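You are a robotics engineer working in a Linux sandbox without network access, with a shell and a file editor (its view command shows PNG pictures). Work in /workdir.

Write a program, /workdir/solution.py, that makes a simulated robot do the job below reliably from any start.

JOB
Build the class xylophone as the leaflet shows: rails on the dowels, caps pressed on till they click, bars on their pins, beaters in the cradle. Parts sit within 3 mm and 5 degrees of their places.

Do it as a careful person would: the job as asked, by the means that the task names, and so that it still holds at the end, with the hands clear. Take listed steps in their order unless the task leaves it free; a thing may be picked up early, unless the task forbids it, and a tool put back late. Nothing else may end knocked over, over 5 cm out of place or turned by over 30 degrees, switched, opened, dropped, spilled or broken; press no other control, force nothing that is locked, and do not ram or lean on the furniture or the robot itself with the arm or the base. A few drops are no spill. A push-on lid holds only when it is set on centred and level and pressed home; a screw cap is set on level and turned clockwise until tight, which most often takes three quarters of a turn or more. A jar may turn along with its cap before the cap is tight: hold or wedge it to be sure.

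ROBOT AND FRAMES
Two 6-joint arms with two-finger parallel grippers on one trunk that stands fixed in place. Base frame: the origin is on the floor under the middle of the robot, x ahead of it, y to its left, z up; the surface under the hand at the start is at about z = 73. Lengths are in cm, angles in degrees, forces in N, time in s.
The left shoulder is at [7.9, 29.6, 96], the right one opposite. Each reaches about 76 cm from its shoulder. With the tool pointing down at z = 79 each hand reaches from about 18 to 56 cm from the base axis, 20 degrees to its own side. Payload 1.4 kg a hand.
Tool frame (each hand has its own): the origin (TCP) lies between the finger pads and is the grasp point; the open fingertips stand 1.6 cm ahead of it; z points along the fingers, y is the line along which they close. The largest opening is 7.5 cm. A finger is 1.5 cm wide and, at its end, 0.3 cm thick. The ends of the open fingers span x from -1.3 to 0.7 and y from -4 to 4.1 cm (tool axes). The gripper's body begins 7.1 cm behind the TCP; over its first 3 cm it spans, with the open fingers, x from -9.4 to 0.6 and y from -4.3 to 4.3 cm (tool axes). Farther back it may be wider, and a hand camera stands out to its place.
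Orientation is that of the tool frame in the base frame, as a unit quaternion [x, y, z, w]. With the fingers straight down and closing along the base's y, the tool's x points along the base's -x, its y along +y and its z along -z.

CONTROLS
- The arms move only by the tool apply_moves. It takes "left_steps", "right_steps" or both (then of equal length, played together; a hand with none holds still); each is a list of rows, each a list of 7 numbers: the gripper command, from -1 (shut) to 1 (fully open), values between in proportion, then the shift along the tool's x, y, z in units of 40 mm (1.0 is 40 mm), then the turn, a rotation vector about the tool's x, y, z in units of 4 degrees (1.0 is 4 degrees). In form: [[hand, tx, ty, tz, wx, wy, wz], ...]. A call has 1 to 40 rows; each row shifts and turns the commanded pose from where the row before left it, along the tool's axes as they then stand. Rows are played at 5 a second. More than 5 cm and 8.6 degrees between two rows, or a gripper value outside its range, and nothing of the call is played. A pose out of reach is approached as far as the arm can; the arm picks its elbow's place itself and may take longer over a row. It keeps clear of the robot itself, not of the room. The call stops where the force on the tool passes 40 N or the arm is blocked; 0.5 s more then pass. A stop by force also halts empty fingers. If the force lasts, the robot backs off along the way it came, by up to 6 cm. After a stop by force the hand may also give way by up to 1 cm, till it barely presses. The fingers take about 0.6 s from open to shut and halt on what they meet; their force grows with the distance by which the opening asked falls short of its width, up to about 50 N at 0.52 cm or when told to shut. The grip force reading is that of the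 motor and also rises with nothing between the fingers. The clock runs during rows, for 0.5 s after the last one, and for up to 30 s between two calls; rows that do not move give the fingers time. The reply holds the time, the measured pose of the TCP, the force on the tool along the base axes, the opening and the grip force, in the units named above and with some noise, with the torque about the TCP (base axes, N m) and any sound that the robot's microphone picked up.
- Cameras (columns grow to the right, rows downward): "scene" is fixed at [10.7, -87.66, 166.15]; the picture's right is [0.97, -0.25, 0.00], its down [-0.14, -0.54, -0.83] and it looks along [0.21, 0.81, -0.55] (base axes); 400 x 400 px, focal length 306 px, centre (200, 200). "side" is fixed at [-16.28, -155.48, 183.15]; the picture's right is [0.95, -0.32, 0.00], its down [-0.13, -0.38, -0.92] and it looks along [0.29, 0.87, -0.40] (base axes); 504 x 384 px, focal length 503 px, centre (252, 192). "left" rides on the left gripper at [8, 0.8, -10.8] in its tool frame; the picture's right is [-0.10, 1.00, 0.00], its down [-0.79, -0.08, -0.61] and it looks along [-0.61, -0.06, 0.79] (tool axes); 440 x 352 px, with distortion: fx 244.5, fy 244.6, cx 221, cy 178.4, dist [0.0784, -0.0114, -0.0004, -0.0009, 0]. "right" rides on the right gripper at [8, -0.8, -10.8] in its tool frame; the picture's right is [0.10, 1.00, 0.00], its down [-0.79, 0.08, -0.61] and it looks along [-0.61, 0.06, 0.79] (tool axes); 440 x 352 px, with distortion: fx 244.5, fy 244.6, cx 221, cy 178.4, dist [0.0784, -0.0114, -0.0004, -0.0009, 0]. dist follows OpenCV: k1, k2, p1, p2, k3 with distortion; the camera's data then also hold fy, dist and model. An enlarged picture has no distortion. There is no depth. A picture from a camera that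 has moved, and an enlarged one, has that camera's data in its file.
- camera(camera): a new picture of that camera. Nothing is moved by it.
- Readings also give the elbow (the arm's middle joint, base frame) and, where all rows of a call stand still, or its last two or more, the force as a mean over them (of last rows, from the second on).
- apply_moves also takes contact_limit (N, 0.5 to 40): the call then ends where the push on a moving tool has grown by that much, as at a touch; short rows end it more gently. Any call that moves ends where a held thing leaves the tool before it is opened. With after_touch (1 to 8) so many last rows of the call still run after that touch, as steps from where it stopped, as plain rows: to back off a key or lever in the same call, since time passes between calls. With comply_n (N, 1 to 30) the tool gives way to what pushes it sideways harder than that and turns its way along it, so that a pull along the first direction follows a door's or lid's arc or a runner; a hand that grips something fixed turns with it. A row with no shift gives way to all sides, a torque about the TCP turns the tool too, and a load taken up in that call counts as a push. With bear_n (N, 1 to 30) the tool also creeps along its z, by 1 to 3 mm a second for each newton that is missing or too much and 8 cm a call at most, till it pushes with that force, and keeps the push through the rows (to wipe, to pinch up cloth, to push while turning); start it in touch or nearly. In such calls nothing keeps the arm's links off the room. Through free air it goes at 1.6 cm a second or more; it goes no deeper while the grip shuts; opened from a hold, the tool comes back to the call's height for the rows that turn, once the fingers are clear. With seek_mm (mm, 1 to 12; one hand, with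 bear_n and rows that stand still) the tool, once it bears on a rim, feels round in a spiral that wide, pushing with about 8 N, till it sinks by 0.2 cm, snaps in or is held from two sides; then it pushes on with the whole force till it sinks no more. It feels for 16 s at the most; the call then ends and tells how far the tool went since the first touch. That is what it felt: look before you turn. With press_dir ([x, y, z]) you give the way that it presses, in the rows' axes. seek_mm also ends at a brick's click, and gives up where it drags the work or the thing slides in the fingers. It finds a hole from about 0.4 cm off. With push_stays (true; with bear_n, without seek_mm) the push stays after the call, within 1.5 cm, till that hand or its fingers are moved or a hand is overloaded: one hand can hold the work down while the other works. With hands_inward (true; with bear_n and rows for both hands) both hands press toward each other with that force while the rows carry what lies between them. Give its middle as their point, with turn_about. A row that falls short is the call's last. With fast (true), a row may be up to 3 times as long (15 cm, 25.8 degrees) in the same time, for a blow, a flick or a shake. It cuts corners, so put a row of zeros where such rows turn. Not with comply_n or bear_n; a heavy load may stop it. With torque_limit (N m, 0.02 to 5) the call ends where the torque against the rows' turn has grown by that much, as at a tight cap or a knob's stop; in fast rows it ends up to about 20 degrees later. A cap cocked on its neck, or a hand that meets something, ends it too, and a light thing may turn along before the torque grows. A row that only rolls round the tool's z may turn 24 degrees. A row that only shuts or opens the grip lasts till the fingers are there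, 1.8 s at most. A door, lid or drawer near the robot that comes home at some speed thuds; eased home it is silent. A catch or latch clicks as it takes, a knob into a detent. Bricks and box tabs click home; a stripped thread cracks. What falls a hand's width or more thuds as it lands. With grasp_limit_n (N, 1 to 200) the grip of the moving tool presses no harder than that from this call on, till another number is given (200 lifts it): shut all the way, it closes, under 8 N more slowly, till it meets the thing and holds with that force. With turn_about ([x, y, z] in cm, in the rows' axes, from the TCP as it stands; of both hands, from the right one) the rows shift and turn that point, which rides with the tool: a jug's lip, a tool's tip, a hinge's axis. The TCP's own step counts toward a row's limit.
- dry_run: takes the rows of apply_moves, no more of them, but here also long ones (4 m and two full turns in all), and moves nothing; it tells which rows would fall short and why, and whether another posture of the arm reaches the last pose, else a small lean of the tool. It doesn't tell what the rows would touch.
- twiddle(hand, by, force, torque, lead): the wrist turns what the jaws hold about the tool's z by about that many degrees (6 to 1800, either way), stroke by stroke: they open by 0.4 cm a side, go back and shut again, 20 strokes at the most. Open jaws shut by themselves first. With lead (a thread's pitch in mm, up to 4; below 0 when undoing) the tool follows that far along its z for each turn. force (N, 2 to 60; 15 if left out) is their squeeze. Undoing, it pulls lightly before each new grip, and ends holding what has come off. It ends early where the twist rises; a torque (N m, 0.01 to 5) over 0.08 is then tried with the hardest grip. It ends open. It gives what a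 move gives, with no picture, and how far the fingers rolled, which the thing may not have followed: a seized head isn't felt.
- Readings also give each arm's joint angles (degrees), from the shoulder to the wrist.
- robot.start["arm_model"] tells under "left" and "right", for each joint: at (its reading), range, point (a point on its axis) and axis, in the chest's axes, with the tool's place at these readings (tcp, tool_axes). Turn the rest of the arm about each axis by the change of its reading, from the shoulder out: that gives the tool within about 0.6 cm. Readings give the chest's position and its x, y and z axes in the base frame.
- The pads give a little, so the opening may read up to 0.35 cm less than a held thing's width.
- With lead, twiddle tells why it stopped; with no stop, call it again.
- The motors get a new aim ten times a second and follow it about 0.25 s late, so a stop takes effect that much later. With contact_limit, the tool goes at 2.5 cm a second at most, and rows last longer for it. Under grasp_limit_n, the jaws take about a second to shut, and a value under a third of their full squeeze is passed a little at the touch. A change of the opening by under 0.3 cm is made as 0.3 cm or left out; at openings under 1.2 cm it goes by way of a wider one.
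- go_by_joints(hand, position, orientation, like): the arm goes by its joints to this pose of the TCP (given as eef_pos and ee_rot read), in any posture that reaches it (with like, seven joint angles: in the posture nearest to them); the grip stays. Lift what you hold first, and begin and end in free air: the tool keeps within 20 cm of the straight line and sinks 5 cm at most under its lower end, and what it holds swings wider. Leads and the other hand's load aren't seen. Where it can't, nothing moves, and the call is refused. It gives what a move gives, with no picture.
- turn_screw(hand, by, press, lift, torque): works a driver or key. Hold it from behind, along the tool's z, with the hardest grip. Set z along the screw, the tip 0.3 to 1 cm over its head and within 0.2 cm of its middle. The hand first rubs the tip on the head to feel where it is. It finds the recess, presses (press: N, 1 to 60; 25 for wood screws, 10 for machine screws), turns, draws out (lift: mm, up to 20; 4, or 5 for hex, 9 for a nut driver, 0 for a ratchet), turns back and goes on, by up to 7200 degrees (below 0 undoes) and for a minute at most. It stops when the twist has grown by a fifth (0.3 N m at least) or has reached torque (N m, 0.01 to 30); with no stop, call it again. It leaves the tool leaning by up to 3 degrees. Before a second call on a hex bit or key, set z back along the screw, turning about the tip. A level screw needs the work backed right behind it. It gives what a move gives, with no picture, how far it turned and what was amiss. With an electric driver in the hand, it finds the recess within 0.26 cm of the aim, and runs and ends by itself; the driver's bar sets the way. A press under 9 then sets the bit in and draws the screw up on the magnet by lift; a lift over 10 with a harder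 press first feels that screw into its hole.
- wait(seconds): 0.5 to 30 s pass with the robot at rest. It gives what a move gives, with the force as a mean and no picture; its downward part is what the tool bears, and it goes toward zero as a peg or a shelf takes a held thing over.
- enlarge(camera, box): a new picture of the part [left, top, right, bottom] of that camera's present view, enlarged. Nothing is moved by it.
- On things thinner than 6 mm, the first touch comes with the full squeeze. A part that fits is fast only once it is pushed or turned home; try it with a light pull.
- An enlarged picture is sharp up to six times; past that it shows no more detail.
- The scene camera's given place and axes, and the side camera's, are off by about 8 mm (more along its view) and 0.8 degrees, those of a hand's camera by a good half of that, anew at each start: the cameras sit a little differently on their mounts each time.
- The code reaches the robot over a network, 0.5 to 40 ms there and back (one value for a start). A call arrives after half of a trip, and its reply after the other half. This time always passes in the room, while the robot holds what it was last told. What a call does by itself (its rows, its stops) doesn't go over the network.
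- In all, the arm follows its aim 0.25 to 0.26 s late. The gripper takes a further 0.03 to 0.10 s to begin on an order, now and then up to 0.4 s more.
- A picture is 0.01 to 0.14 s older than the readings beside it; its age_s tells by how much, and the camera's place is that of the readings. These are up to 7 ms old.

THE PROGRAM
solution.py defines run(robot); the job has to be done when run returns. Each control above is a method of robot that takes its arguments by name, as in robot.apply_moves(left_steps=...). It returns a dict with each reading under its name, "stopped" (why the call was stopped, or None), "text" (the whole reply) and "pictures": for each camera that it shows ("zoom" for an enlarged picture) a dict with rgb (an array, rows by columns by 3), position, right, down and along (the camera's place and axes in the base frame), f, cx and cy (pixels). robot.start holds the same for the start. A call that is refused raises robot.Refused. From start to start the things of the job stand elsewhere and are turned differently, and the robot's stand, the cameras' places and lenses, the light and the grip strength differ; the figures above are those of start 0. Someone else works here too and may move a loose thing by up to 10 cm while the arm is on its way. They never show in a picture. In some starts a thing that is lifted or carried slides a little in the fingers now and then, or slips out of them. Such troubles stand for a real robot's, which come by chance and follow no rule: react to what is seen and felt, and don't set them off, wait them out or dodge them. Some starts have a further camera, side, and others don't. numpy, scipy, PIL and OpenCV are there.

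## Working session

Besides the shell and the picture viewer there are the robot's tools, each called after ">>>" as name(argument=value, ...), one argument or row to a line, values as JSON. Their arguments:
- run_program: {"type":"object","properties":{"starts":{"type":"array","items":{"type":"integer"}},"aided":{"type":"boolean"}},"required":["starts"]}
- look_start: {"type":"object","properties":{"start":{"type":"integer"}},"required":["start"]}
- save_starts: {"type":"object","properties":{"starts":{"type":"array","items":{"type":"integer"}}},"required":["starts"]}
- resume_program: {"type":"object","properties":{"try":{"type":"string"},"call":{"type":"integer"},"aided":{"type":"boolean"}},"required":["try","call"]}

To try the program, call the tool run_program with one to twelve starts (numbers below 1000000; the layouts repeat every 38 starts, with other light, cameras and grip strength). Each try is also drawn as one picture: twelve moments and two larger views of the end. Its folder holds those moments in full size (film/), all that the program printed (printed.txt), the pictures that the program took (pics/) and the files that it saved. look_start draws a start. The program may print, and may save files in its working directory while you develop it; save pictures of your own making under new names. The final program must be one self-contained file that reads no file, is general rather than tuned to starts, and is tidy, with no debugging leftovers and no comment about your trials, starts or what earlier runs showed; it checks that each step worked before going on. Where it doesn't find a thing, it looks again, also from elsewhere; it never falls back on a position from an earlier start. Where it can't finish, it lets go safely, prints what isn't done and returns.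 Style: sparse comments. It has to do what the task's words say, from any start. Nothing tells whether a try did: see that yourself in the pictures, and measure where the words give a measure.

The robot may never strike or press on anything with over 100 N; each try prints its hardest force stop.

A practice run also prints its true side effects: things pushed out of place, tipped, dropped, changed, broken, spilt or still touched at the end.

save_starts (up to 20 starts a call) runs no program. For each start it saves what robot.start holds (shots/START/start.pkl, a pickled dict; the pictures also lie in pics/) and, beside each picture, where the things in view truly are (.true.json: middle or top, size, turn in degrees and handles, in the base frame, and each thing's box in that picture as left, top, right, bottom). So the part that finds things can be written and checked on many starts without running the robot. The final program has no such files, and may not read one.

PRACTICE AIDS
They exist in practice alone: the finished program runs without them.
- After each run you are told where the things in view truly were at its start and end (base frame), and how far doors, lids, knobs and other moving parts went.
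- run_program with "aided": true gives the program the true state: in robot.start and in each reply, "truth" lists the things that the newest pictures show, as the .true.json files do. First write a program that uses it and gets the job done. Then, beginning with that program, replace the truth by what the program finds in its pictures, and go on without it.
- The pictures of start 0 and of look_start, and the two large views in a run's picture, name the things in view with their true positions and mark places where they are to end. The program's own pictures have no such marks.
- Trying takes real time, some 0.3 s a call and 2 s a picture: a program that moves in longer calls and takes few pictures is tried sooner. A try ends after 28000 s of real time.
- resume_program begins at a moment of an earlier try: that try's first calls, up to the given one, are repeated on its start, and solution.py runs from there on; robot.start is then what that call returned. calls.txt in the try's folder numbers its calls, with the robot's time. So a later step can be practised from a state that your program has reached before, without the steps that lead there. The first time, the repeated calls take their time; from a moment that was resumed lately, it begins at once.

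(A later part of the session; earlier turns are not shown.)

View /workdir/tmp/a.png

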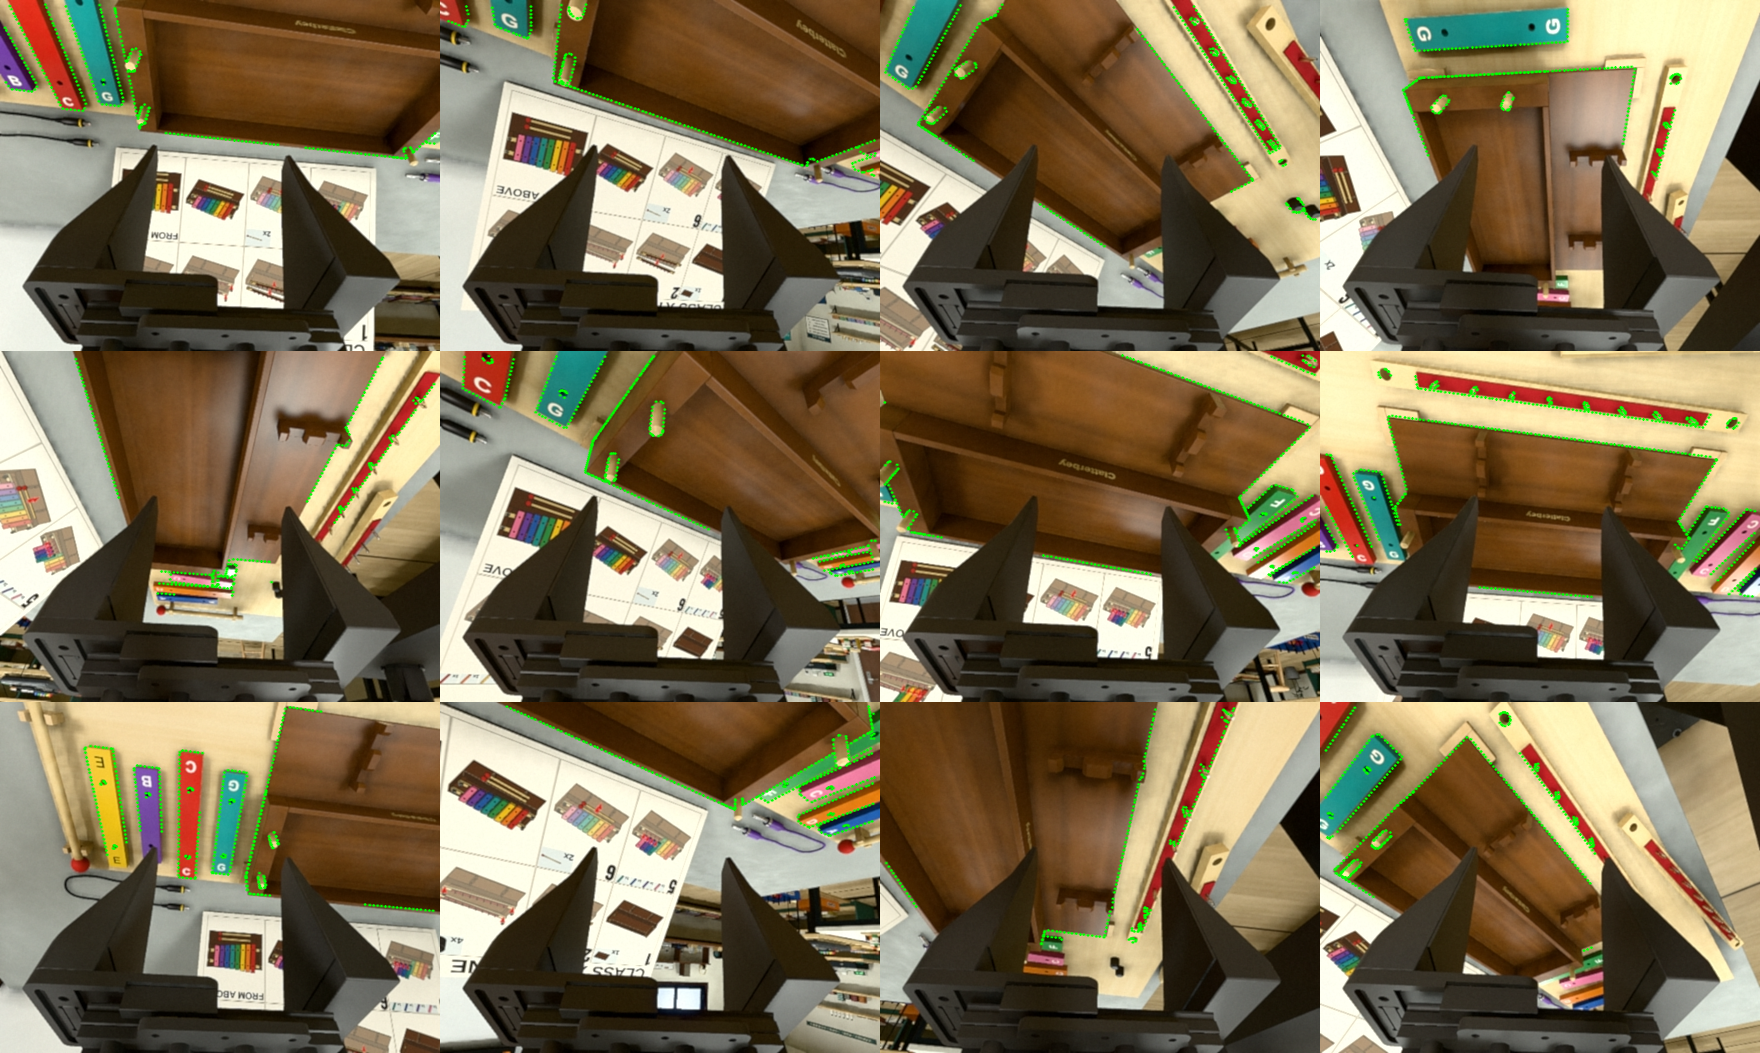

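```bash
cd /workdir; ls -la . src dev runs tmp | head -120
```

```text
.:
total 48
drwxr-xr-x  9 agent agent 4096 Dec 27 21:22 .
drwxr-xr-x 22 root  root  4096 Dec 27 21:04 ..
drwxr-xr-x  2 agent agent 4096 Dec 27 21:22 dev
drwxr-xr-x  2 agent agent 4096 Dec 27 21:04 pics
drwxr-xr-x  7 agent agent 4096 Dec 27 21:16 runs
drwxr-xr-x 40 agent agent 4096 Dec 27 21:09 shots
-rw-r--r--  1 agent agent 7871 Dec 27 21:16 solution.py
drwxr-xr-x  2 agent agent 4096 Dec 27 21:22 src
drwxr-xr-x  3 agent agent 4096 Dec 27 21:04 start0
drwxr-xr-x  2 agent agent 4096 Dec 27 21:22 tmp

dev:
total 68
drwxr-xr-x 2 agent agent 4096 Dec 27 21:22 .
drwxr-xr-x 9 agent agent 4096 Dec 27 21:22 ..
-rw-r--r-- 1 agent agent 2115 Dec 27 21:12 base0.py
-rw-r--r-- 1 agent agent 2548 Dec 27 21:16 base1.py
-rw-r--r-- 1 agent agent 1769 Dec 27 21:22 geom.py
-rw-r--r-- 1 agent agent 1723 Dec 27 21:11 kin.py
-rw-r--r-- 1 agent agent  338 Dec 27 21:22 load.py
-rw-r--r-- 1 agent agent  786 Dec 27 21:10 mont.py
-rw-r--r-- 1 agent agent  399 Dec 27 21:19 sv.py
-rw-r--r-- 1 agent agent 1036 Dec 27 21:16 t1.py
-rw-r--r-- 1 agent agent  301 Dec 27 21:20 t2.py
-rw-r--r-- 1 agent agent 1902 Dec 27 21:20 t3.py
-rw-r--r-- 1 agent agent  354 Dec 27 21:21 t4.py
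-rw-r--r-- 1 agent agent 1472 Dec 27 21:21 t5.py
-rw-r--r-- 1 agent agent 2091 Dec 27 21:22 t6.py
-rw-r--r-- 1 agent agent  941 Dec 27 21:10 truth.py
-rw-r--r-- 1 agent agent 1308 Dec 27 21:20 util.py

runs:
total 28
drwxr-xr-x 7 agent agent 4096 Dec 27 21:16 .
drwxr-xr-x 9 agent agent 4096 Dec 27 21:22 ..
drwxr-xr-x 3 agent agent 4096 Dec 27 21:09 003_start1
drwxr-xr-x 4 agent agent 4096 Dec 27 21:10 004_start0
drwxr-xr-x 4 agent agent 4096 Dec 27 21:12 005_start10
drwxr-xr-x 4 agent agent 4096 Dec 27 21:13 006_start10
drwxr-xr-x 4 agent agent 4096 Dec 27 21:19 007_start0

src:
total 28
drwxr-xr-x 2 agent agent 4096 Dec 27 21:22 .
drwxr-xr-x 9 agent agent 4096 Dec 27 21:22 ..
-rw-r--r-- 1 agent agent 3797 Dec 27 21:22 a_kin.py
-rw-r--r-- 1 agent agent 2409 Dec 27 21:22 b_model.py
-rw-r--r-- 1 agent agent 9386 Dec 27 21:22 c_vision.py

tmp:
total 10612
drwxr-xr-x 2 agent agent    4096 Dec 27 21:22 .
drwxr-xr-x 9 agent agent    4096 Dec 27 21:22 ..
-rw-r--r-- 1 agent agent 2894838 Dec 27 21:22 a.png
-rw-r--r-- 1 agent agent   15592 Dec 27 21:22 all_c.py
-rw-r--r-- 1 agent agent 4421770 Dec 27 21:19 b.png
-rw-r--r-- 1 agent agent 1342372 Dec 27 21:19 c.png
-rw-r--r-- 1 agent agent    4010 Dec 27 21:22 cams.pkl
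-rw-r--r-- 1 agent agent 2173618 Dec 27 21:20 leaf.png
```

```bash
cd /workdir; cat src/a_kin.py src/b_model.py src/c_vision.py
```

```text
"""Builds the class xylophone: rails, caps, bars, beaters. Lengths in cm, angles in radians."""
import itertools

import cv2
import numpy as np
from scipy import ndimage
from scipy.spatial import ConvexHull
from scipy.spatial.transform import Rotation

DEG = np.pi / 180
X, Y, Z = np.eye(3)


# ---------------------------------------------------------------- poses

def rot(v):
    return cv2.Rodrigues(np.asarray(v, float))[0]


def rotvec(R):
    return Rotation.from_matrix(R[:3, :3]).as_rotvec()


def pose(p=(0, 0, 0), R=None):
    T = np.eye(4)
    T[:3, 3] = p
    if R is not None:
        T[:3, :3] = R
    return T


def inv(T):
    return pose(-T[:3, :3].T @ T[:3, 3], T[:3, :3].T)


def apply(T, P):
    return np.asarray(P, float) @ T[:3, :3].T + T[:3, 3]


def flat(x, y, z, yaw=0.0):
    return pose((x, y, z), rot(Z * yaw))


def shifted(T, d):
    return pose(T[:3, 3] + d, T[:3, :3])


def nudged(T, d):
    """T shifted by d[:3] and turned about its own origin by d[3:], both in the outer axes."""
    return pose(T[:3, 3] + d[:3], rot(d[3:]) @ T[:3, :3])


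def diff(A, B):
    """The d with nudged(B, d) == A."""
    return np.r_[A[:3, 3] - B[:3, 3], rotvec(A[:3, :3] @ B[:3, :3].T)]


def yaw_of(T):
    return np.arctan2(T[1, 0], T[0, 0])


def wrap(a, period=2 * np.pi):
    return (a + period / 2) % period - period / 2


def unit(v):
    return v / np.maximum(np.linalg.norm(v, axis=-1, keepdims=True), 1e-12)


def tool(p, yaw=0.0, pitch=0.0):
    """Fingers down, leaning ahead by pitch, the whole turned by yaw; they close level."""
    return pose(p, rot(Z * yaw) @ rot(-Y * pitch) @ np.diag([-1.0, 1, -1]))


# ---------------------------------------------------------------- arm kinematics

UPPER, FORE, BEND, WRIST = 26.4, np.hypot(24.5, 6), np.arctan2(6, 24.5), 7.4
TCP = np.array([4.4, 0, 16.63])
Q_LOW = np.array([-148, -88, -88, -88, -88, -118]) * DEG
Q_HIGH = np.array([148, 118, 85, 88, 88, 118]) * DEG


def fk(side, q, axes=False):
    """Tool pose of the arm on this side (+1 left); with axes also each joint's point and axis."""
    p, R, points, dirs = np.array([6.0, 30.0 * side, 96.0]), np.eye(3), [], []
    for angle, axis, link in zip(q, (Z, Y, Y, Y, -Z, X), ((2, 0, 0), (0, 0, UPPER), (24.5, 0, 6),
                                                        (WRIST, 0, 0), (0, 0, 0), (TCP[2], 0, -TCP[0]))):
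        points.append(p)
        dirs.append(R @ axis)
        R = R @ rot(axis * angle)
        p = p + R @ link
    T = pose(p, R @ np.array([[0, 0, 1.0], [0, 1, 0], [-1, 0, 0]]))
    return (T, np.array(points), np.array(dirs)) if axes else T


def jacobian(side, q):
    T, points, dirs = fk(side, q, True)
    return np.vstack([np.cross(dirs, T[:3, 3] - points).T, dirs.T])


def ik(side, T):
    """Joint angles for a tool pose, or None beyond the arm's length."""
    w = apply(T, -TCP) - (6, 30 * side, 96)
    swing = np.arctan2(w[1], w[0])
    R = rot(-Z * swing) @ T[:3, :3]
    dip, turn = np.arctan2(-R[2, 2], R[0, 2]), -np.arcsin(np.clip(R[1, 2], -1, 1))
    y = (rot(Y * dip) @ rot(-Z * turn)).T @ R[:, 1]
    r, h = np.hypot(w[0], w[1]) - 2 - WRIST * np.cos(dip), w[2] + WRIST * np.sin(dip)
    c = (r * r + h * h - UPPER ** 2 - FORE ** 2) / (2 * UPPER * FORE)
    if abs(c) > 1:
        return None
    bend = np.arccos(c)
    shoulder = np.arctan2(r, h) - np.arctan2(FORE * np.sin(bend), UPPER + FORE * c)
    elbow = bend - np.pi / 2 + BEND
    return np.array([swing, shoulder, elbow, dip - shoulder - elbow, turn, np.arctan2(y[2], y[1])])


def slack(side, T):
    """How far (radians) the joints stay from their ends, and the elbow from straight; below 0 out of reach."""
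    q = ik(side, T)
    if q is None:
        return -1.0
    return min((q - Q_LOW).min(), (Q_HIGH - q).min(), q[2] + np.pi / 2 - BEND - 12 * DEG)


# ---------------------------------------------------------------- the kit's shapes
# Each part's origin is the middle of its underside. The box's x runs from its cradle to its far wall.

BARS = ("red", "orange", "yellow", "green", "teal", "blue", "purple", "pink")
COLOURS = dict(
    wood=(225, 200, 145), box=(105, 60, 22), table=(150, 155, 150), felt=(160, 10, 30), brass=(190, 160, 100),
    black=(25, 22, 22), red=(200, 25, 25), orange=(240, 120, 15), yellow=(230, 190, 10), green=(40, 160, 70),
    teal=(10, 140, 140), blue=(20, 80, 180), purple=(95, 40, 165), pink=(240, 115, 165), hand=(30, 30, 30))


class Solid:
    """A convex solid: its planes, and points along its edges with the two faces that meet there."""

    def __init__(self, corners, colour, shade=1.0):
        corners = np.asarray(corners, float)
        hull = ConvexHull(corners)
        _, first, face = np.unique(hull.equations.round(4) + 0.0, axis=0, return_index=True, return_inverse=True)
        self.planes, face = hull.equations[first], face.ravel()
        self.corners, self.colour, self.rgb = corners, colour, shade * np.array(COLOURS[colour], float)
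        self.middle = (corners.max(0) + corners.min(0)) / 2
        self.radius = np.linalg.norm(corners - self.middle, axis=1).max()
        rows = []
        for i, k in itertools.product(range(len(face)), range(3)):
            j = hull.neighbors[i, k]
            if j > i and face[j] != face[i]:
                a, b = corners[np.delete(hull.simplices[i], k)]
                length = np.linalg.norm(b - a)
                n = int(np.ceil(length / 0.12))
                along = a + (np.arange(n)[:, None] + 0.5) / n * (b - a)
                rest = np.r_[(b - a) / n, self.planes[face[i], :3], self.planes[face[j], :3]]
                rows.append(np.c_[along, np.tile(rest, (n, 1))])
        self.edges = np.vstack(rows).reshape(-1, 4, 3)


def block(xs, ys, zs, colour):
    return Solid(list(itertools.product(xs, ys, zs)), colour)


def turned(x, y, profile, colour, shade=1.0, sides=16):
    """A solid of revolution about an upright axis; profile lists (radius, z)."""
    a = np.arange(sides) * 2 * np.pi / sides
    return Solid(np.vstack([np.c_[x + r * np.cos(a), y + r * np.sin(a), z + 0 * a] for r, z in profile]), colour, shade)


def hole(x, y, z, radius, colour):
    return turned(x, y, [(radius, z - 0.01), (radius, z + 0.004)], colour, 0.35)


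# ---------------------------------------------------------------- matching shapes to pictures

def tone(rgb):
    """Brightness and two colour ratios as logarithms: their steps across an edge don't depend on the light."""
    r, g, b = np.moveaxis(np.log(np.asarray(rgb, np.float32) + 14), -1, 0)
    return np.stack([0.25 * (r + g) + 0.12 * b, r - g, 0.7 * (g - b)], -1)


class Picture:
    def __init__(self, data):
        self.rgb, self.f = data["rgb"], data["f"]
        self.centre = np.array([data["cx"], data["cy"]]) - 0.5
        self.size = np.array(self.rgb.shape[1::-1])
        self.read = pose(data["position"], np.array([data["right"], data["down"], data["along"]]).T)
        self.tones = tone(self.rgb)

    def project(self, P):
        """Pixels of points given in the camera's axes."""
        return self.f * P[..., :2] / np.maximum(P[..., 2:], 1e-3) + self.centre

    def rays(self, uv):
        xy = (uv - self.centre) / self.f
        return unit(np.concatenate([xy, np.ones_like(xy[..., :1])], -1))

    def inside(self, uv, margin=0):
        return ((uv >= margin) & (uv <= self.size - 1 - margin)).all(-1)


def sample(image, uv):
    uv = uv.astype(np.float32)
    return cv2.remap(image, uv[..., 0], uv[..., 1], cv2.INTER_LINEAR, borderMode=cv2.BORDER_REPLICATE)


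def cast(scene, rays):
    """Where rays from the origin first meet the scene, a list of (solids, pose): distances and the solids' numbers."""
    depth, which, k = np.full(len(rays), np.inf), np.full(len(rays), -1), 0
    for solids, T in scene:
        origin, d = inv(T)[:3, 3], rays @ T[:3, :3]
        for s in solids:
            c = s.middle - origin
            near = np.flatnonzero((d @ c) ** 2 > c @ c - s.radius ** 2)
            if len(near):
                slope, height = d[near] @ s.planes[:, :3].T, s.planes[:, :3] @ origin + s.planes[:, 3]
                t = -height / np.where(np.abs(slope) < 1e-9, 1e-9, slope)
                enter = np.where(slope < -1e-9, t, -np.inf).max(1)
                hit = (enter > 0) & (enter < np.where(slope < -1e-9, np.inf, t).min(1)) & (enter < depth[near])
                depth[near[hit]], which[near[hit]] = enter[hit], k
            k += 1
    return depth, which


def outline(pic, group, others, spacing):
    """Visible edge points of the group (poses in the camera's axes), with normals and the tone step expected there."""
    rows = []
    for solids, T in group:
        E = np.vstack([s.edges for s in solids]) @ T[:3, :3].T
        rows.append(E + np.outer([1, 0, 0, 0], T[:3, 3]))
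    E = np.vstack(rows)
    index = np.arange(len(E))
    facing = np.einsum("nij,nj->ni", E[:, 2:], E[:, 0]) < 0
    uv = pic.project(E[:, 0])
    keep = facing.any(1) & (E[:, 0, 2] > 2) & pic.inside(uv, 4)
    E, uv, index = E[keep], uv[keep], index[keep]
    along = pic.project(E[:, 0] + E[:, 1]) - uv
    length = np.linalg.norm(along, axis=1)
    keep = np.diff(np.floor(np.cumsum(np.minimum(length, spacing)) / spacing), prepend=0) > 0
    P, uv, index, normal = E[keep, 0], uv[keep], index[keep], unit(along[keep]) @ [[0, 1], [-1, 0]]
    scene = group + others
    solids = [s for body, _ in scene for s in body]
    depth, which = (a.reshape(2, -1) for a in cast(scene, pic.rays(np.vstack([uv + 0.4 * normal, uv - 0.4 * normal]))))
    tones = tone([s.rgb for s in solids] + [COLOURS["table"]])
    hand = np.array([s.colour == "hand" for s in solids] + [False])
    step = tones[which[0]] - tones[which[1]]
    keep = (np.abs(depth.min(0) - np.linalg.norm(P, axis=1)) < 0.1 + 3 * P[:, 2] / pic.f) & ~hand[which].any(0)
    keep &= (which < sum(len(body) for body, _ in group)).any(0) & (np.linalg.norm(step, axis=1) > 0.3)
    return P[keep], normal[keep], step[keep], index[keep]


def edge_scores(pic, uv, normal, step, reach, stride):
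    """How well the picture shows the expected step, at offsets along each normal."""
    offsets = np.arange(-reach - 1, reach + 2) * stride
    tones = cv2.GaussianBlur(pic.tones, (0, 0), 0.8 * stride)
    line = uv[:, None] + normal[:, None] * offsets[:, None]
    side = normal[:, None] @ [[0, 1], [-1, 0]] * 1.2 * stride
    profile = (sample(tones, line - side) + sample(tones, line) + sample(tones, line + side)) / 3
    seen = profile[:, 2:] - profile[:, :-2]
    good = np.einsum("nkc,nc->nk", seen, unit(step))
    odd = np.sqrt(np.maximum((seen ** 2).sum(-1) - good ** 2, 0))
    return np.maximum(good - 0.4 * odd, 0) / (0.2 + 0.35 * np.linalg.norm(step, axis=1))[:, None]


def lever(pic, P, normal, R, pivot):
    """Pixels along the normals per shift and turn about the pivot; R and pivot as the camera sees them."""
    g = np.c_[normal, -(normal * P[:, :2]).sum(1) / P[:, 2]] * (pic.f / P[:, 2:])
    return np.c_[g @ R, np.cross(P - pivot, g) @ R]


def nearest_edges(scores, expected, width):
    """Sub-step offset and score of the best peak near the expected offset, all in steps."""
    reach = scores.shape[1] // 2
    inner = scores[:, 1:-1]
    peaks = np.minimum(inner, 0.8) * (inner >= scores[:, :-2]) * (inner > scores[:, 2:])
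    k = (peaks / (1 + ((np.arange(1 - reach, reach) - expected[:, None]) / width) ** 2)).argmax(1)
    i = np.arange(len(k))
    a, b, c = scores[i, k], scores[i, k + 1], scores[i, k + 2]
    return k + 1 - reach + np.clip(0.5 * (a - c) / np.minimum(a - 2 * b + c, -1e-6), -0.5, 0.5), peaks[i, k]


class Match:
    """Moves a group of bodies rigidly about a pivot till its edges lie on those in the pictures.

    shift is the result, as for nudged; info is what the pictures alone tell about it;
    share is the part of the expected edge that was seen, and count the number of points on it.
    """

    def __init__(self, pics, camera, group, others, pivot, cov, carried=()):
        self.pics, self.view, self.group, self.others = pics, inv(camera), group, others
        self.pivot, self.carried = pose(pivot), carried
        self.shift, self.info, self.share, self.count = np.zeros(6), np.zeros((6, 6)), 0.0, 0
        self.cov = cov
        if self.search():
            for reach, stride in ((8, 2), (7, 1), (5, 1)):
                self.refine(reach, stride)

    def moved(self, T):
        return nudged(self.pivot, self.shift) @ inv(self.pivot) @ T

    def edges(self, spacing):
        group = [(s, self.view @ self.moved(T)) for s, T in self.group]
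        others = [(s, self.view @ T) for s, T in self.others]
        others += [(s, self.view @ self.moved(T)) for s, T in self.carried]
        pivot = apply(self.view, self.pivot[:3, 3] + self.shift[:3])
        for pic in self.pics:
            P, normal, step, _ = outline(pic, group, others, spacing)
            if len(P):
                yield pic, P, normal, step, lever(pic, P, normal, self.view[:3, :3], pivot)

    def search(self):
        """Draws shifts from the prior, in narrowing rounds, and keeps the one that most edges agree with."""
        tables, levers, reach = [], [], 30
        for pic, P, normal, step, J in self.edges(7):
            spread = np.sqrt(np.einsum("ni,ij,nj->n", J, self.cov, J))
            stride = np.clip(3 * np.percentile(spread, 80) / reach, 1, 6)
            tables.append(np.minimum(edge_scores(pic, pic.project(P), normal, step, reach, stride), 0.7))
            levers.append(J / stride)
        if sum(map(len, tables)) < 8:
            return False
        thin = slice(None, None, 1 + sum(map(len, tables)) // 400)
        table, J = np.vstack(tables)[thin], np.vstack(levers)[thin]
        rng, root, rows = np.random.default_rng(0), np.linalg.cholesky(self.cov), np.arange(len(table))
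        A, draws = (J @ root).astype(np.float32), rng.normal(size=(3000, 6))
        for size, blur in ((0.35, 3.0), (0.18, 2.0), (0.09, 1.2), (0.04, 0.8), (0, 0.6)):
            soft = ndimage.gaussian_filter1d(ndimage.maximum_filter1d(table, 1 + 2 * int(blur), axis=1), blur, axis=1)
            soft[:, [0, -1]] = 0.05
            at = np.clip(np.rint(draws.astype(np.float32) @ A.T).astype(int) + reach, 0, 2 * reach)
            best = draws[np.argsort(0.002 * (draws ** 2).sum(1) - soft[rows, at].mean(1))[:20]]
            draws = np.vstack([best, np.repeat(best, 50, 0) + size * rng.normal(size=(1000, 6))])
        self.shift = root @ best[0]
        return True

    def refine(self, reach, stride):
        found = list(self.edges(4))
        if not found:
            self.info, self.share, self.count = np.zeros((6, 6)), 0.0, 0
            return
        scores = np.vstack([edge_scores(pic, pic.project(P), n, step, reach, stride) for pic, P, n, step, _ in found])
        J = np.vstack([f[4] for f in found]) / stride
        blur = np.concatenate([np.hypot(0.6 * stride, 0.012 * pic.f / P[:, 2]) for pic, P, *_ in found]) / stride
        prior, d = np.linalg.inv(self.cov), np.zeros(6)
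        for width in (4, 3, 2, 1.5, 1.5, 1.2):
            at, score = nearest_edges(scores, J @ d, width * blur[:, None] + 1)
            miss = (at - J @ d) / blur
            weight = np.clip(score / 0.4 - 0.25, 0, 1) / (1 + (miss / width) ** 2) ** 2 / blur ** 2 / 4
            self.info = J.T @ (weight[:, None] * J)
            d = np.linalg.solve(self.info + prior, J.T @ (weight * at) - prior @ self.shift)
        self.shift = np.r_[self.shift[:3] + d[:3], rotvec(rot(d[3:]) @ rot(self.shift[3:]))]
        seen = (score > 0.15) & (np.abs(miss) < 2)
        self.share, self.count = seen.mean(), int(seen.sum())
```

```bash
cd /workdir; cat dev/geom.py dev/t6.py dev/base1.py dev/load.py dev/util.py dev/truth.py dev/sv.py dev/mont.py
```

```text
G=dict(bw=16.75,bd=10.8,base=.6,wall=3.8,endin=14.65,front=-2.4,fin=-1.8,bin=10.2,dy=15.67,dl=4.965,dr=3.035,dx=4.2,drad=.4,dtip=.2,dcone=6.0,dtop=6.2,
 crz=1.4,crtop=2.4,cry=7.5,crt=.4,
 rt=1.2,rw=.9,rl=16.75,ft=1.5,fw=.6,fl=13.,rh=15.7,rhr=.5,pitch=3.206,pr=.15,ptip=.06,pcone=2.8,ptop=3.1,
 barw=1.25,bart=1.1,bhr=.3,node=.276,
 brdx0=-20.8,brdx1=12.2,brdy=42.5,brdt=1.2,capr=.8,caph=1.6,capc=1.35,capt=.55)
def box_shape(G):
    g=type('g',(),G)
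    S=[block((-g.bd,g.bd),(-g.bw,g.bw),(0,g.base),'box'),block((g.front,g.fin),(-g.bw,g.bw),(0,g.wall),'box'),block((g.bin,g.bd),(-g.bw,g.bw),(0,g.wall),'box')]
    for s,d in ((1,g.dl),(-1,g.dr)):
        S.append(block((g.front,g.bd),(s*g.endin,s*g.bw),(0,g.wall),'box'))
        S+=[turned(g.dx+k*d,s*g.dy,[(g.drad,g.wall),(g.drad,g.dcone),(g.dtip,g.dtop)],'wood') for k in (-1,1)]
        ys=(s*g.cry-g.crt,s*g.cry+g.crt)
        S.append(block((-10.7,-4.5),ys,(0,g.crz),'box'))
        S+=[block(xs,ys,(0,g.crtop),'box') for xs in ((-10.7,-9.9),(-8.5,-6.7),(-5.3,-4.5))]
    return S
def rail_shape(G):
    g=type('g',(),G)
    return [block((-g.rw,g.rw),(-g.rl,g.rl),(0,g.rt),'wood'),block((-g.fw,g.fw),(-g.fl,g.fl),(0.1,g.ft),'felt')]+[hole(0,s*g.rh,g.rt,g.rhr,'wood') for s in (1,-1)]+[turned(0,(i-3.5)*g.pitch,[(g.pr,g.ft),(g.pr,g.pcone),(g.ptip,g.ptop)],'brass',sides=12) for i in range(8)]
def bar_shape(G,i):
    g=type('g',(),G);L=17-5*i/7
    return [block((-L/2,L/2),(-g.barw,g.barw),(0,g.bart),BARS[i])]+[hole(s*g.node*L,0,g.bart,g.bhr,BARS[i]) for s in (1,-1)]
def board_shape(G):
    g=type('g',(),G)
    return [block((g.brdx0,g.brdx1),(-g.brdy,g.brdy),(-g.brdt,0),'wood')]
def cap_shape(G):
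    g=type('g',(),G)
    return [turned(0,0,[(g.capr,0),(g.capr,g.capc),(g.capt,g.caph)],'black',sides=24)]
from load import *
load(globals(),'c');exec(open('dev/geom.py').read())
import time
D=pickle.load(open('runs/007_start0/survey.pkl','rb'))['pics']
def hand_shape(gap):
    S=[]
    for s in (1,-1):
        m=.45
        S.append(Solid([(x,s*(gap/2+y),z) for x,z,ys in [(.5+m,1.6+m,(-m,.3+m)),(-.7-m,1.6+m,(-m,.3+m)),(.6+m,-.7,(-m,.8+m)),(.6+m,-5,(-m,2.7+m)),(.6+m,-7,(-m,2.7+m)),(-7,-7,(-m,2.7+m))] for y in ys],'hand'))
    S.append(block((-9.4,1.),(-6,6),(-12,-5.6),'hand'))
    return S
def world(G):
    B=flat(43.9,-1,74.2)
    W=dict(box=(box_shape(G),B),board=(board_shape(G),B),rail=(rail_shape(G),flat(29.3,-1,74.2)))
    for i,(x,y,a) in enumerate([(46.7,-26.6,0),(46.7,29.5,0),(46.7,-36.4,0),(46.7,19.7,0),(46.7,-21.7,0),(47.9,33.9,3),(46.7,-31.5,0),(45.1,24.3,-6)]): W[BARS[i]]=(bar_shape(G,i),flat(x,y,74.2,a*DEG))
    for i,(x,y) in enumerate([(30.7,23.9),(29.4,27),(28,-26.1),(33,-37.4)]): W['cap%d'%i]=(cap_shape(G),flat(x,y,74.2))
    return W
def draw(pic,C,group,others,col=(0,255,0),im=None,s=1):
    im=cv2.resize(pic.rgb[:,:,::-1],None,fx=s,fy=s,interpolation=cv2.INTER_CUBIC) if im is None else im
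    V=inv(C);P=outline(pic,[(a,V@T) for a,T in group],[(a,V@T) for a,T in others],4)[0]
    for u,v in (pic.project(P)+.5)*s-.5: cv2.circle(im,(int(u*8+.5),int(v*8+.5)),6,col,-1,cv2.LINE_AA,3)
    return im
if __name__=='__main__':
  W=world(G);out=[];res={}
  for k in range(24):
    Ps=[P for P in D if P['tag']=='box%d'%k];pics=[Picture(P) for P in Ps];C=pics[0].read;T=Ps[0]['T']
    hand=[(hand_shape(7.5),T)];t=time.time();group=list(W.values())
    m=Match(pics[:1],C,group,hand,T[:3,3],np.diag(np.r_[[.7]*3,[2.5*DEG]*3]**2))
    M=inv(m.moved(np.eye(4)));C=M@C;T1=M@T
    m=Match(pics,C,group,[(hand[0][0],T1)],T[:3,3],np.diag(np.r_[[.3]*3,[1*DEG]*3]**2))
    M=inv(m.moved(np.eye(4)));C=M@C;T1=M@T1
    e=diff(T1,T);res[k]=C
    print(k,'%.2f %d t=%.1f'%(m.share,m.count,time.time()-t),e[:3],e[3:]/DEG,'tool',T[:3,:3].T@e[3:]/DEG)
    out.append(draw(pics[0],C,group,[(hand[0][0],T1)]))
  mont(out[:12],'tmp/a.png',4);pickle.dump(res,open('tmp/cams.pkl','wb'))
import pickle
np.set_printoptions(precision=2,suppress=True,linewidth=170)
class A:
    def __init__(s,robot,h):
        s.robot=robot;s.h=h;s.side=1 if h=='left' else -1;s.take(robot.start);s.cmd=s.T.copy();s.g=1.0 if s.gap>7 else -1
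        s.log=[];s.moves=[]
    def take(s,r):
        s.r=r;s.T=pose(r[s.h+'_eef_pos'],Rotation.from_quat(r[s.h+'_ee_rot']).as_matrix());s.q=ik(s.side,s.T);s.gap=r[s.h+'_finger_gap'];s.F=np.array(r[s.h+'_ft_force'])
    def row(s,T):
        D=inv(s.cmd)@T;s.cmd=T
        return [float(s.g),*map(float,D[:3,3]/4),*map(float,rotvec(D)/DEG/4)]
    def play(s,Ts,hold=1,**k):
        Ts=list(Ts)+[Ts[-1]]*hold
        for i in range(0,len(Ts),40):
            rows=[s.row(T) for T in Ts[i:i+40]]
            r=s.robot.apply_moves(**{s.h+'_steps':rows},**k);s.take(r)
            s.moves.append(dict(cmd=s.cmd,T=s.T,r={k:v for k,v in r.items() if k not in('pictures','text')},n=len(rows)))
            if r['stopped']:
                print('stopped',r['stopped']);s.cmd=s.T.copy();break
            if 'short' in r['text']: print('SHORT',r['text'][:300])
        return r
    def goq(s,q,step=3.,**k):
        q0=ik(s.side,s.cmd);n=1
        while True:
            Ts=[fk(s.side,q0+(q-q0)*i/n) for i in range(n+1)]
            d=[diff(a,b) for a,b in zip(Ts[1:],Ts)]
            if max(max(np.linalg.norm(x[:3])/step,np.linalg.norm(x[3:])/DEG/7) for x in d)<=1: break
            n+=1
        return s.play(Ts[1:],**k)
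    def go(s,T,**k):
        if slack(s.side,T)<1*DEG: print('unreachable',T[:3,3]);return None
        return s.goq(ik(s.side,T),**k)
    def line(s,T,step=2.,**k):
        d=diff(T,s.cmd);n=int(max(1,np.ceil(np.linalg.norm(d[:3])/step),np.ceil(np.linalg.norm(d[3:])/DEG/7)))
        return s.play([nudged(s.cmd,d*i/n) for i in range(1,n+1)],**k)
    def grip(s,g,**k):
        s.g=g;return s.play([s.cmd],hold=0,**k)
    def show(s,tag=''):
        print(tag,s.h,'t=%.1f'%s.r['time'],s.T[:3,3],'err',(s.q-ik(s.side,s.cmd))/DEG,'F',s.F,'gap',s.gap)
    def pic(s,box=(0,0,440,352),tag='',cam=None):
        r=s.robot.enlarge(camera=cam or s.h,box=[float(b) for b in box])
        P=dict(r['pictures']['zoom']);P.update(hand=s.h,cam=cam or s.h,T=s.T,q=s.q,gap=s.gap,box=box,tag=tag,truth=r.get('truth'),cmd=s.cmd)
        s.log.append(P);return P
    def fixed(s,cam,P,half,tag=''):
        c=s.robot.start['pictures'][cam];d=np.array(P)-c['position'];z=d@c['along'];u=c['cx']+c['f']*d@c['right']/z;v=c['cy']+c['f']*d@c['down']/z;r=c['f']*half/z
        return s.pic([u-r,v-r,u+r,v+r],tag,cam)
from util import *
import glob
def source(upto='z'):
    return ''.join(open(f).read() for f in sorted(glob.glob('/workdir/src/*.py')) if f.split('/')[-1][0]<=upto)
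def load(g,upto='z'):
    open('/workdir/tmp/all_%s.py'%upto,'w').write(source(upto))
    n=g['__name__'];exec(compile(source(upto),'/workdir/tmp/all_%s.py'%upto,'exec'),g)
import sys,pickle,cv2,numpy as np
sys.path.insert(0,'/workdir/dev'); sys.path.insert(0,'/workdir/src')
np.set_printoptions(precision=3,suppress=True,linewidth=170)
from mont import mont
def stitch(Ps,f,box=None):
    """virtual pinhole picture from tiles of one camera pose; box in normalised coords"""
    if box is None:
        b=np.array([[-P['cx']/P['f'],-P['cy']/P['f'],(P['rgb'].shape[1]-P['cx'])/P['f'],(P['rgb'].shape[0]-P['cy'])/P['f']] for P in Ps])
        box=[b[:,0].min(),b[:,1].min(),b[:,2].max(),b[:,3].max()]
    W,H=int((box[2]-box[0])*f),int((box[3]-box[1])*f);cx,cy=-box[0]*f,-box[1]*f
    out=np.zeros((H,W,3),np.uint8)
    for P in sorted(Ps,key=lambda P:P['f']):
        s=f/P['f'];M=np.array([[s,0,cx-s*P['cx']+(s-1)*.5],[0,s,cy-s*P['cy']+(s-1)*.5]])
        w=cv2.warpAffine(P['rgb'],M,(W,H),flags=cv2.INTER_CUBIC);m=cv2.warpAffine(np.full(P['rgb'].shape[:2],255,np.uint8),M,(W,H))==255
        out[m]=w[m]
    Q=dict(Ps[0]);Q.update(rgb=out,f=f,cx=cx,cy=cy);return Q
def grid(im,step=50):
    im=im.copy()
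    for x in range(0,im.shape[1],step): cv2.line(im,(x,0),(x,6),(0,255,255),1);cv2.putText(im,str(x),(x+2,16),0,.35,(0,255,255),1)
    for y in range(0,im.shape[0],step): cv2.line(im,(0,y),(6,y),(0,255,255),1);cv2.putText(im,str(y),(8,y+4),0,.35,(0,255,255),1)
    return im
import json
def truth(s):
    T={}
    for c in ['scene','right','left','side']:
        try: d=json.load(open(f'/workdir/shots/{s}/pics/000_{c}.true.json'))
        except: continue
        for t in d['things']:
            T[(t['name'],tuple(t.get('centre',t.get('top',[]))))]=t
    return list(T.values())
if __name__=='__main__':
  import pickle
  for s in range(38):
    T=truth(s)
    d=pickle.load(open(f'/workdir/shots/{s}/start.pkl','rb'))
    print('==',s,list(d['pictures']),d['left_eef_pos'],d['right_eef_pos'],d['chest position'])
    for key in ['board','box','rail','bar','beater','cap']:
        print('  ',key,' '.join((t['name'][:3] if key=='bar' else '')+'(%.1f %.1f %.1f|%d%s)'%(*t['centre'],t['yaw'],'' if t['tilt']==0 else ' T%d'%t['tilt']) for t in T if t['name'].endswith(key)))
    o=[t for t in T if not any(t['name'].endswith(k) for k in ['board','box','rail','bar','beater','cap'])]
    if o: print('   other',o)
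import pickle,sys,cv2
sys.path.insert(0,'/workdir/dev')
from mont import mont
D=pickle.load(open(sys.argv[1]+'/survey.pkl','rb'))['pics']
sel=eval('lambda i,P:'+sys.argv[2])
ims=[]
for i,P in enumerate(D):
    if sel(i,P):
        im=P['rgb'][:,:,::-1].copy(); cv2.putText(im,'%d %s'%(i,P['tag']),(3,12),0,.45,(0,255,255),1); ims.append(im)
mont(ims,sys.argv[3],int(sys.argv[4]),float(sys.argv[5]))
import sys, cv2, numpy as np
def mont(files, out, cols=3, scale=1.0):
    ims=[cv2.imread(f) if isinstance(f,str) else f for f in files]
    ims=[cv2.resize(i,None,fx=scale,fy=scale,interpolation=cv2.INTER_CUBIC) for i in ims]
    h=max(i.shape[0] for i in ims); w=max(i.shape[1] for i in ims)
    rows=(len(ims)+cols-1)//cols
    M=np.zeros((rows*h,cols*w,3),np.uint8)
    for k,i in enumerate(ims):
        M[k//cols*h:k//cols*h+i.shape[0],k%cols*w:k%cols*w+i.shape[1]]=i
        if isinstance(files[k],str):
            t=files[k].split('/'); t=(t[-3]+'/' if len(t)>2 else '')+t[-1]
            cv2.putText(M,t[-34:],(k%cols*w+3,k//cols*h+12),0,0.4,(0,255,255),1)
    cv2.imwrite(out,M)
if __name__=='__main__':
    mont(sys.argv[4:],sys.argv[1],int(sys.argv[2]),float(sys.argv[3]))
```

```bash
cd /workdir; python3 dev/mont.py tmp/a.png 2 1.6 start0/pics/000_scene.png start0/pics/000_side.png start0/pics/000_left.png start0/pics/000_right.png; python3 dev/sv.py runs/007_start0 "P['tag'].startswith('box') and P['box'][2]-P['box'][0]>400" tmp/b.png 6 0.7; cat shots/0/pics/000_scene.true.json | head -c 1800
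```

```text
{"time_s": 0.0, "things": [{"name": "pinned felt rail", "centre": [22.5, 14.3, 75.6], "size": [33.5, 1.8, 3.1], "yaw": 98.0, "tilt": 20, "foot_top_z": [73.0, 78.3], "box": [151, 225, 180, 272]}, {"name": "pinned felt rail", "centre": [29.3, -1.0, 75.7], "size": [33.5, 1.8, 3.1], "yaw": -90.0, "tilt": 0, "foot_top_z": [74.2, 77.3], "box": [176, 240, 200, 302]}, {"name": "red note bar", "centre": [46.7, -26.6, 74.7], "size": [2.5, 17.0, 1.1], "yaw": -90.0, "tilt": 0, "foot_top_z": [74.2, 75.3], "box": [228, 300, 276, 319]}, {"name": "orange note bar", "centre": [46.7, 29.5, 74.7], "size": [2.5, 16.3, 1.1], "yaw": -90.0, "tilt": 0, "foot_top_z": [74.2, 75.3], "box": [192, 212, 223, 222]}, {"name": "yellow note bar", "centre": [46.7, -36.4, 74.7], "size": [2.5, 15.6, 1.1], "yaw": -90.0, "tilt": 0, "foot_top_z": [74.2, 75.3], "box": [240, 324, 288, 344]}, {"name": "green note bar", "centre": [46.7, 19.7, 74.7], "size": [2.5, 14.9, 1.1], "yaw": -90.0, "tilt": 0, "foot_top_z": [74.2, 75.3], "box": [197, 224, 227, 234]}, {"name": "teal note bar", "centre": [46.7, -21.7, 74.7], "size": [2.5, 14.1, 1.1], "yaw": -90.0, "tilt": 0, "foot_top_z": [74.2, 75.3], "box": [227, 290, 266, 306]}, {"name": "blue note bar", "centre": [47.9, 33.9, 74.7], "size": [2.5, 13.4, 1.1], "yaw": 93.0, "tilt": 0, "foot_top_z": [74.2, 75.3], "box": [205, 207, 219, 214]}, {"name": "purple note bar", "centre": [46.7, -31.5, 74.7], "size": [2.5, 12.7, 1.1], "yaw": -90.0, "tilt": 0, "foot_top_z": [74.2, 75.3], "box": [239, 313, 277, 330]}, {"name": "pink note bar", "centre": [45.1, 24.3, 74.7], "size": [2.5, 12.0, 1.1], "yaw": 84.0, "tilt": 0, "foot_top_z": [74.2, 75.3], "box": [209, 220, 219, 226]}, {"name": "xylophone beater", "centre": [44.9, 39.2, 76.1], "size": [2.4, 2.4, 20.5], "yaw": 91.0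, "tilt": 90,
```

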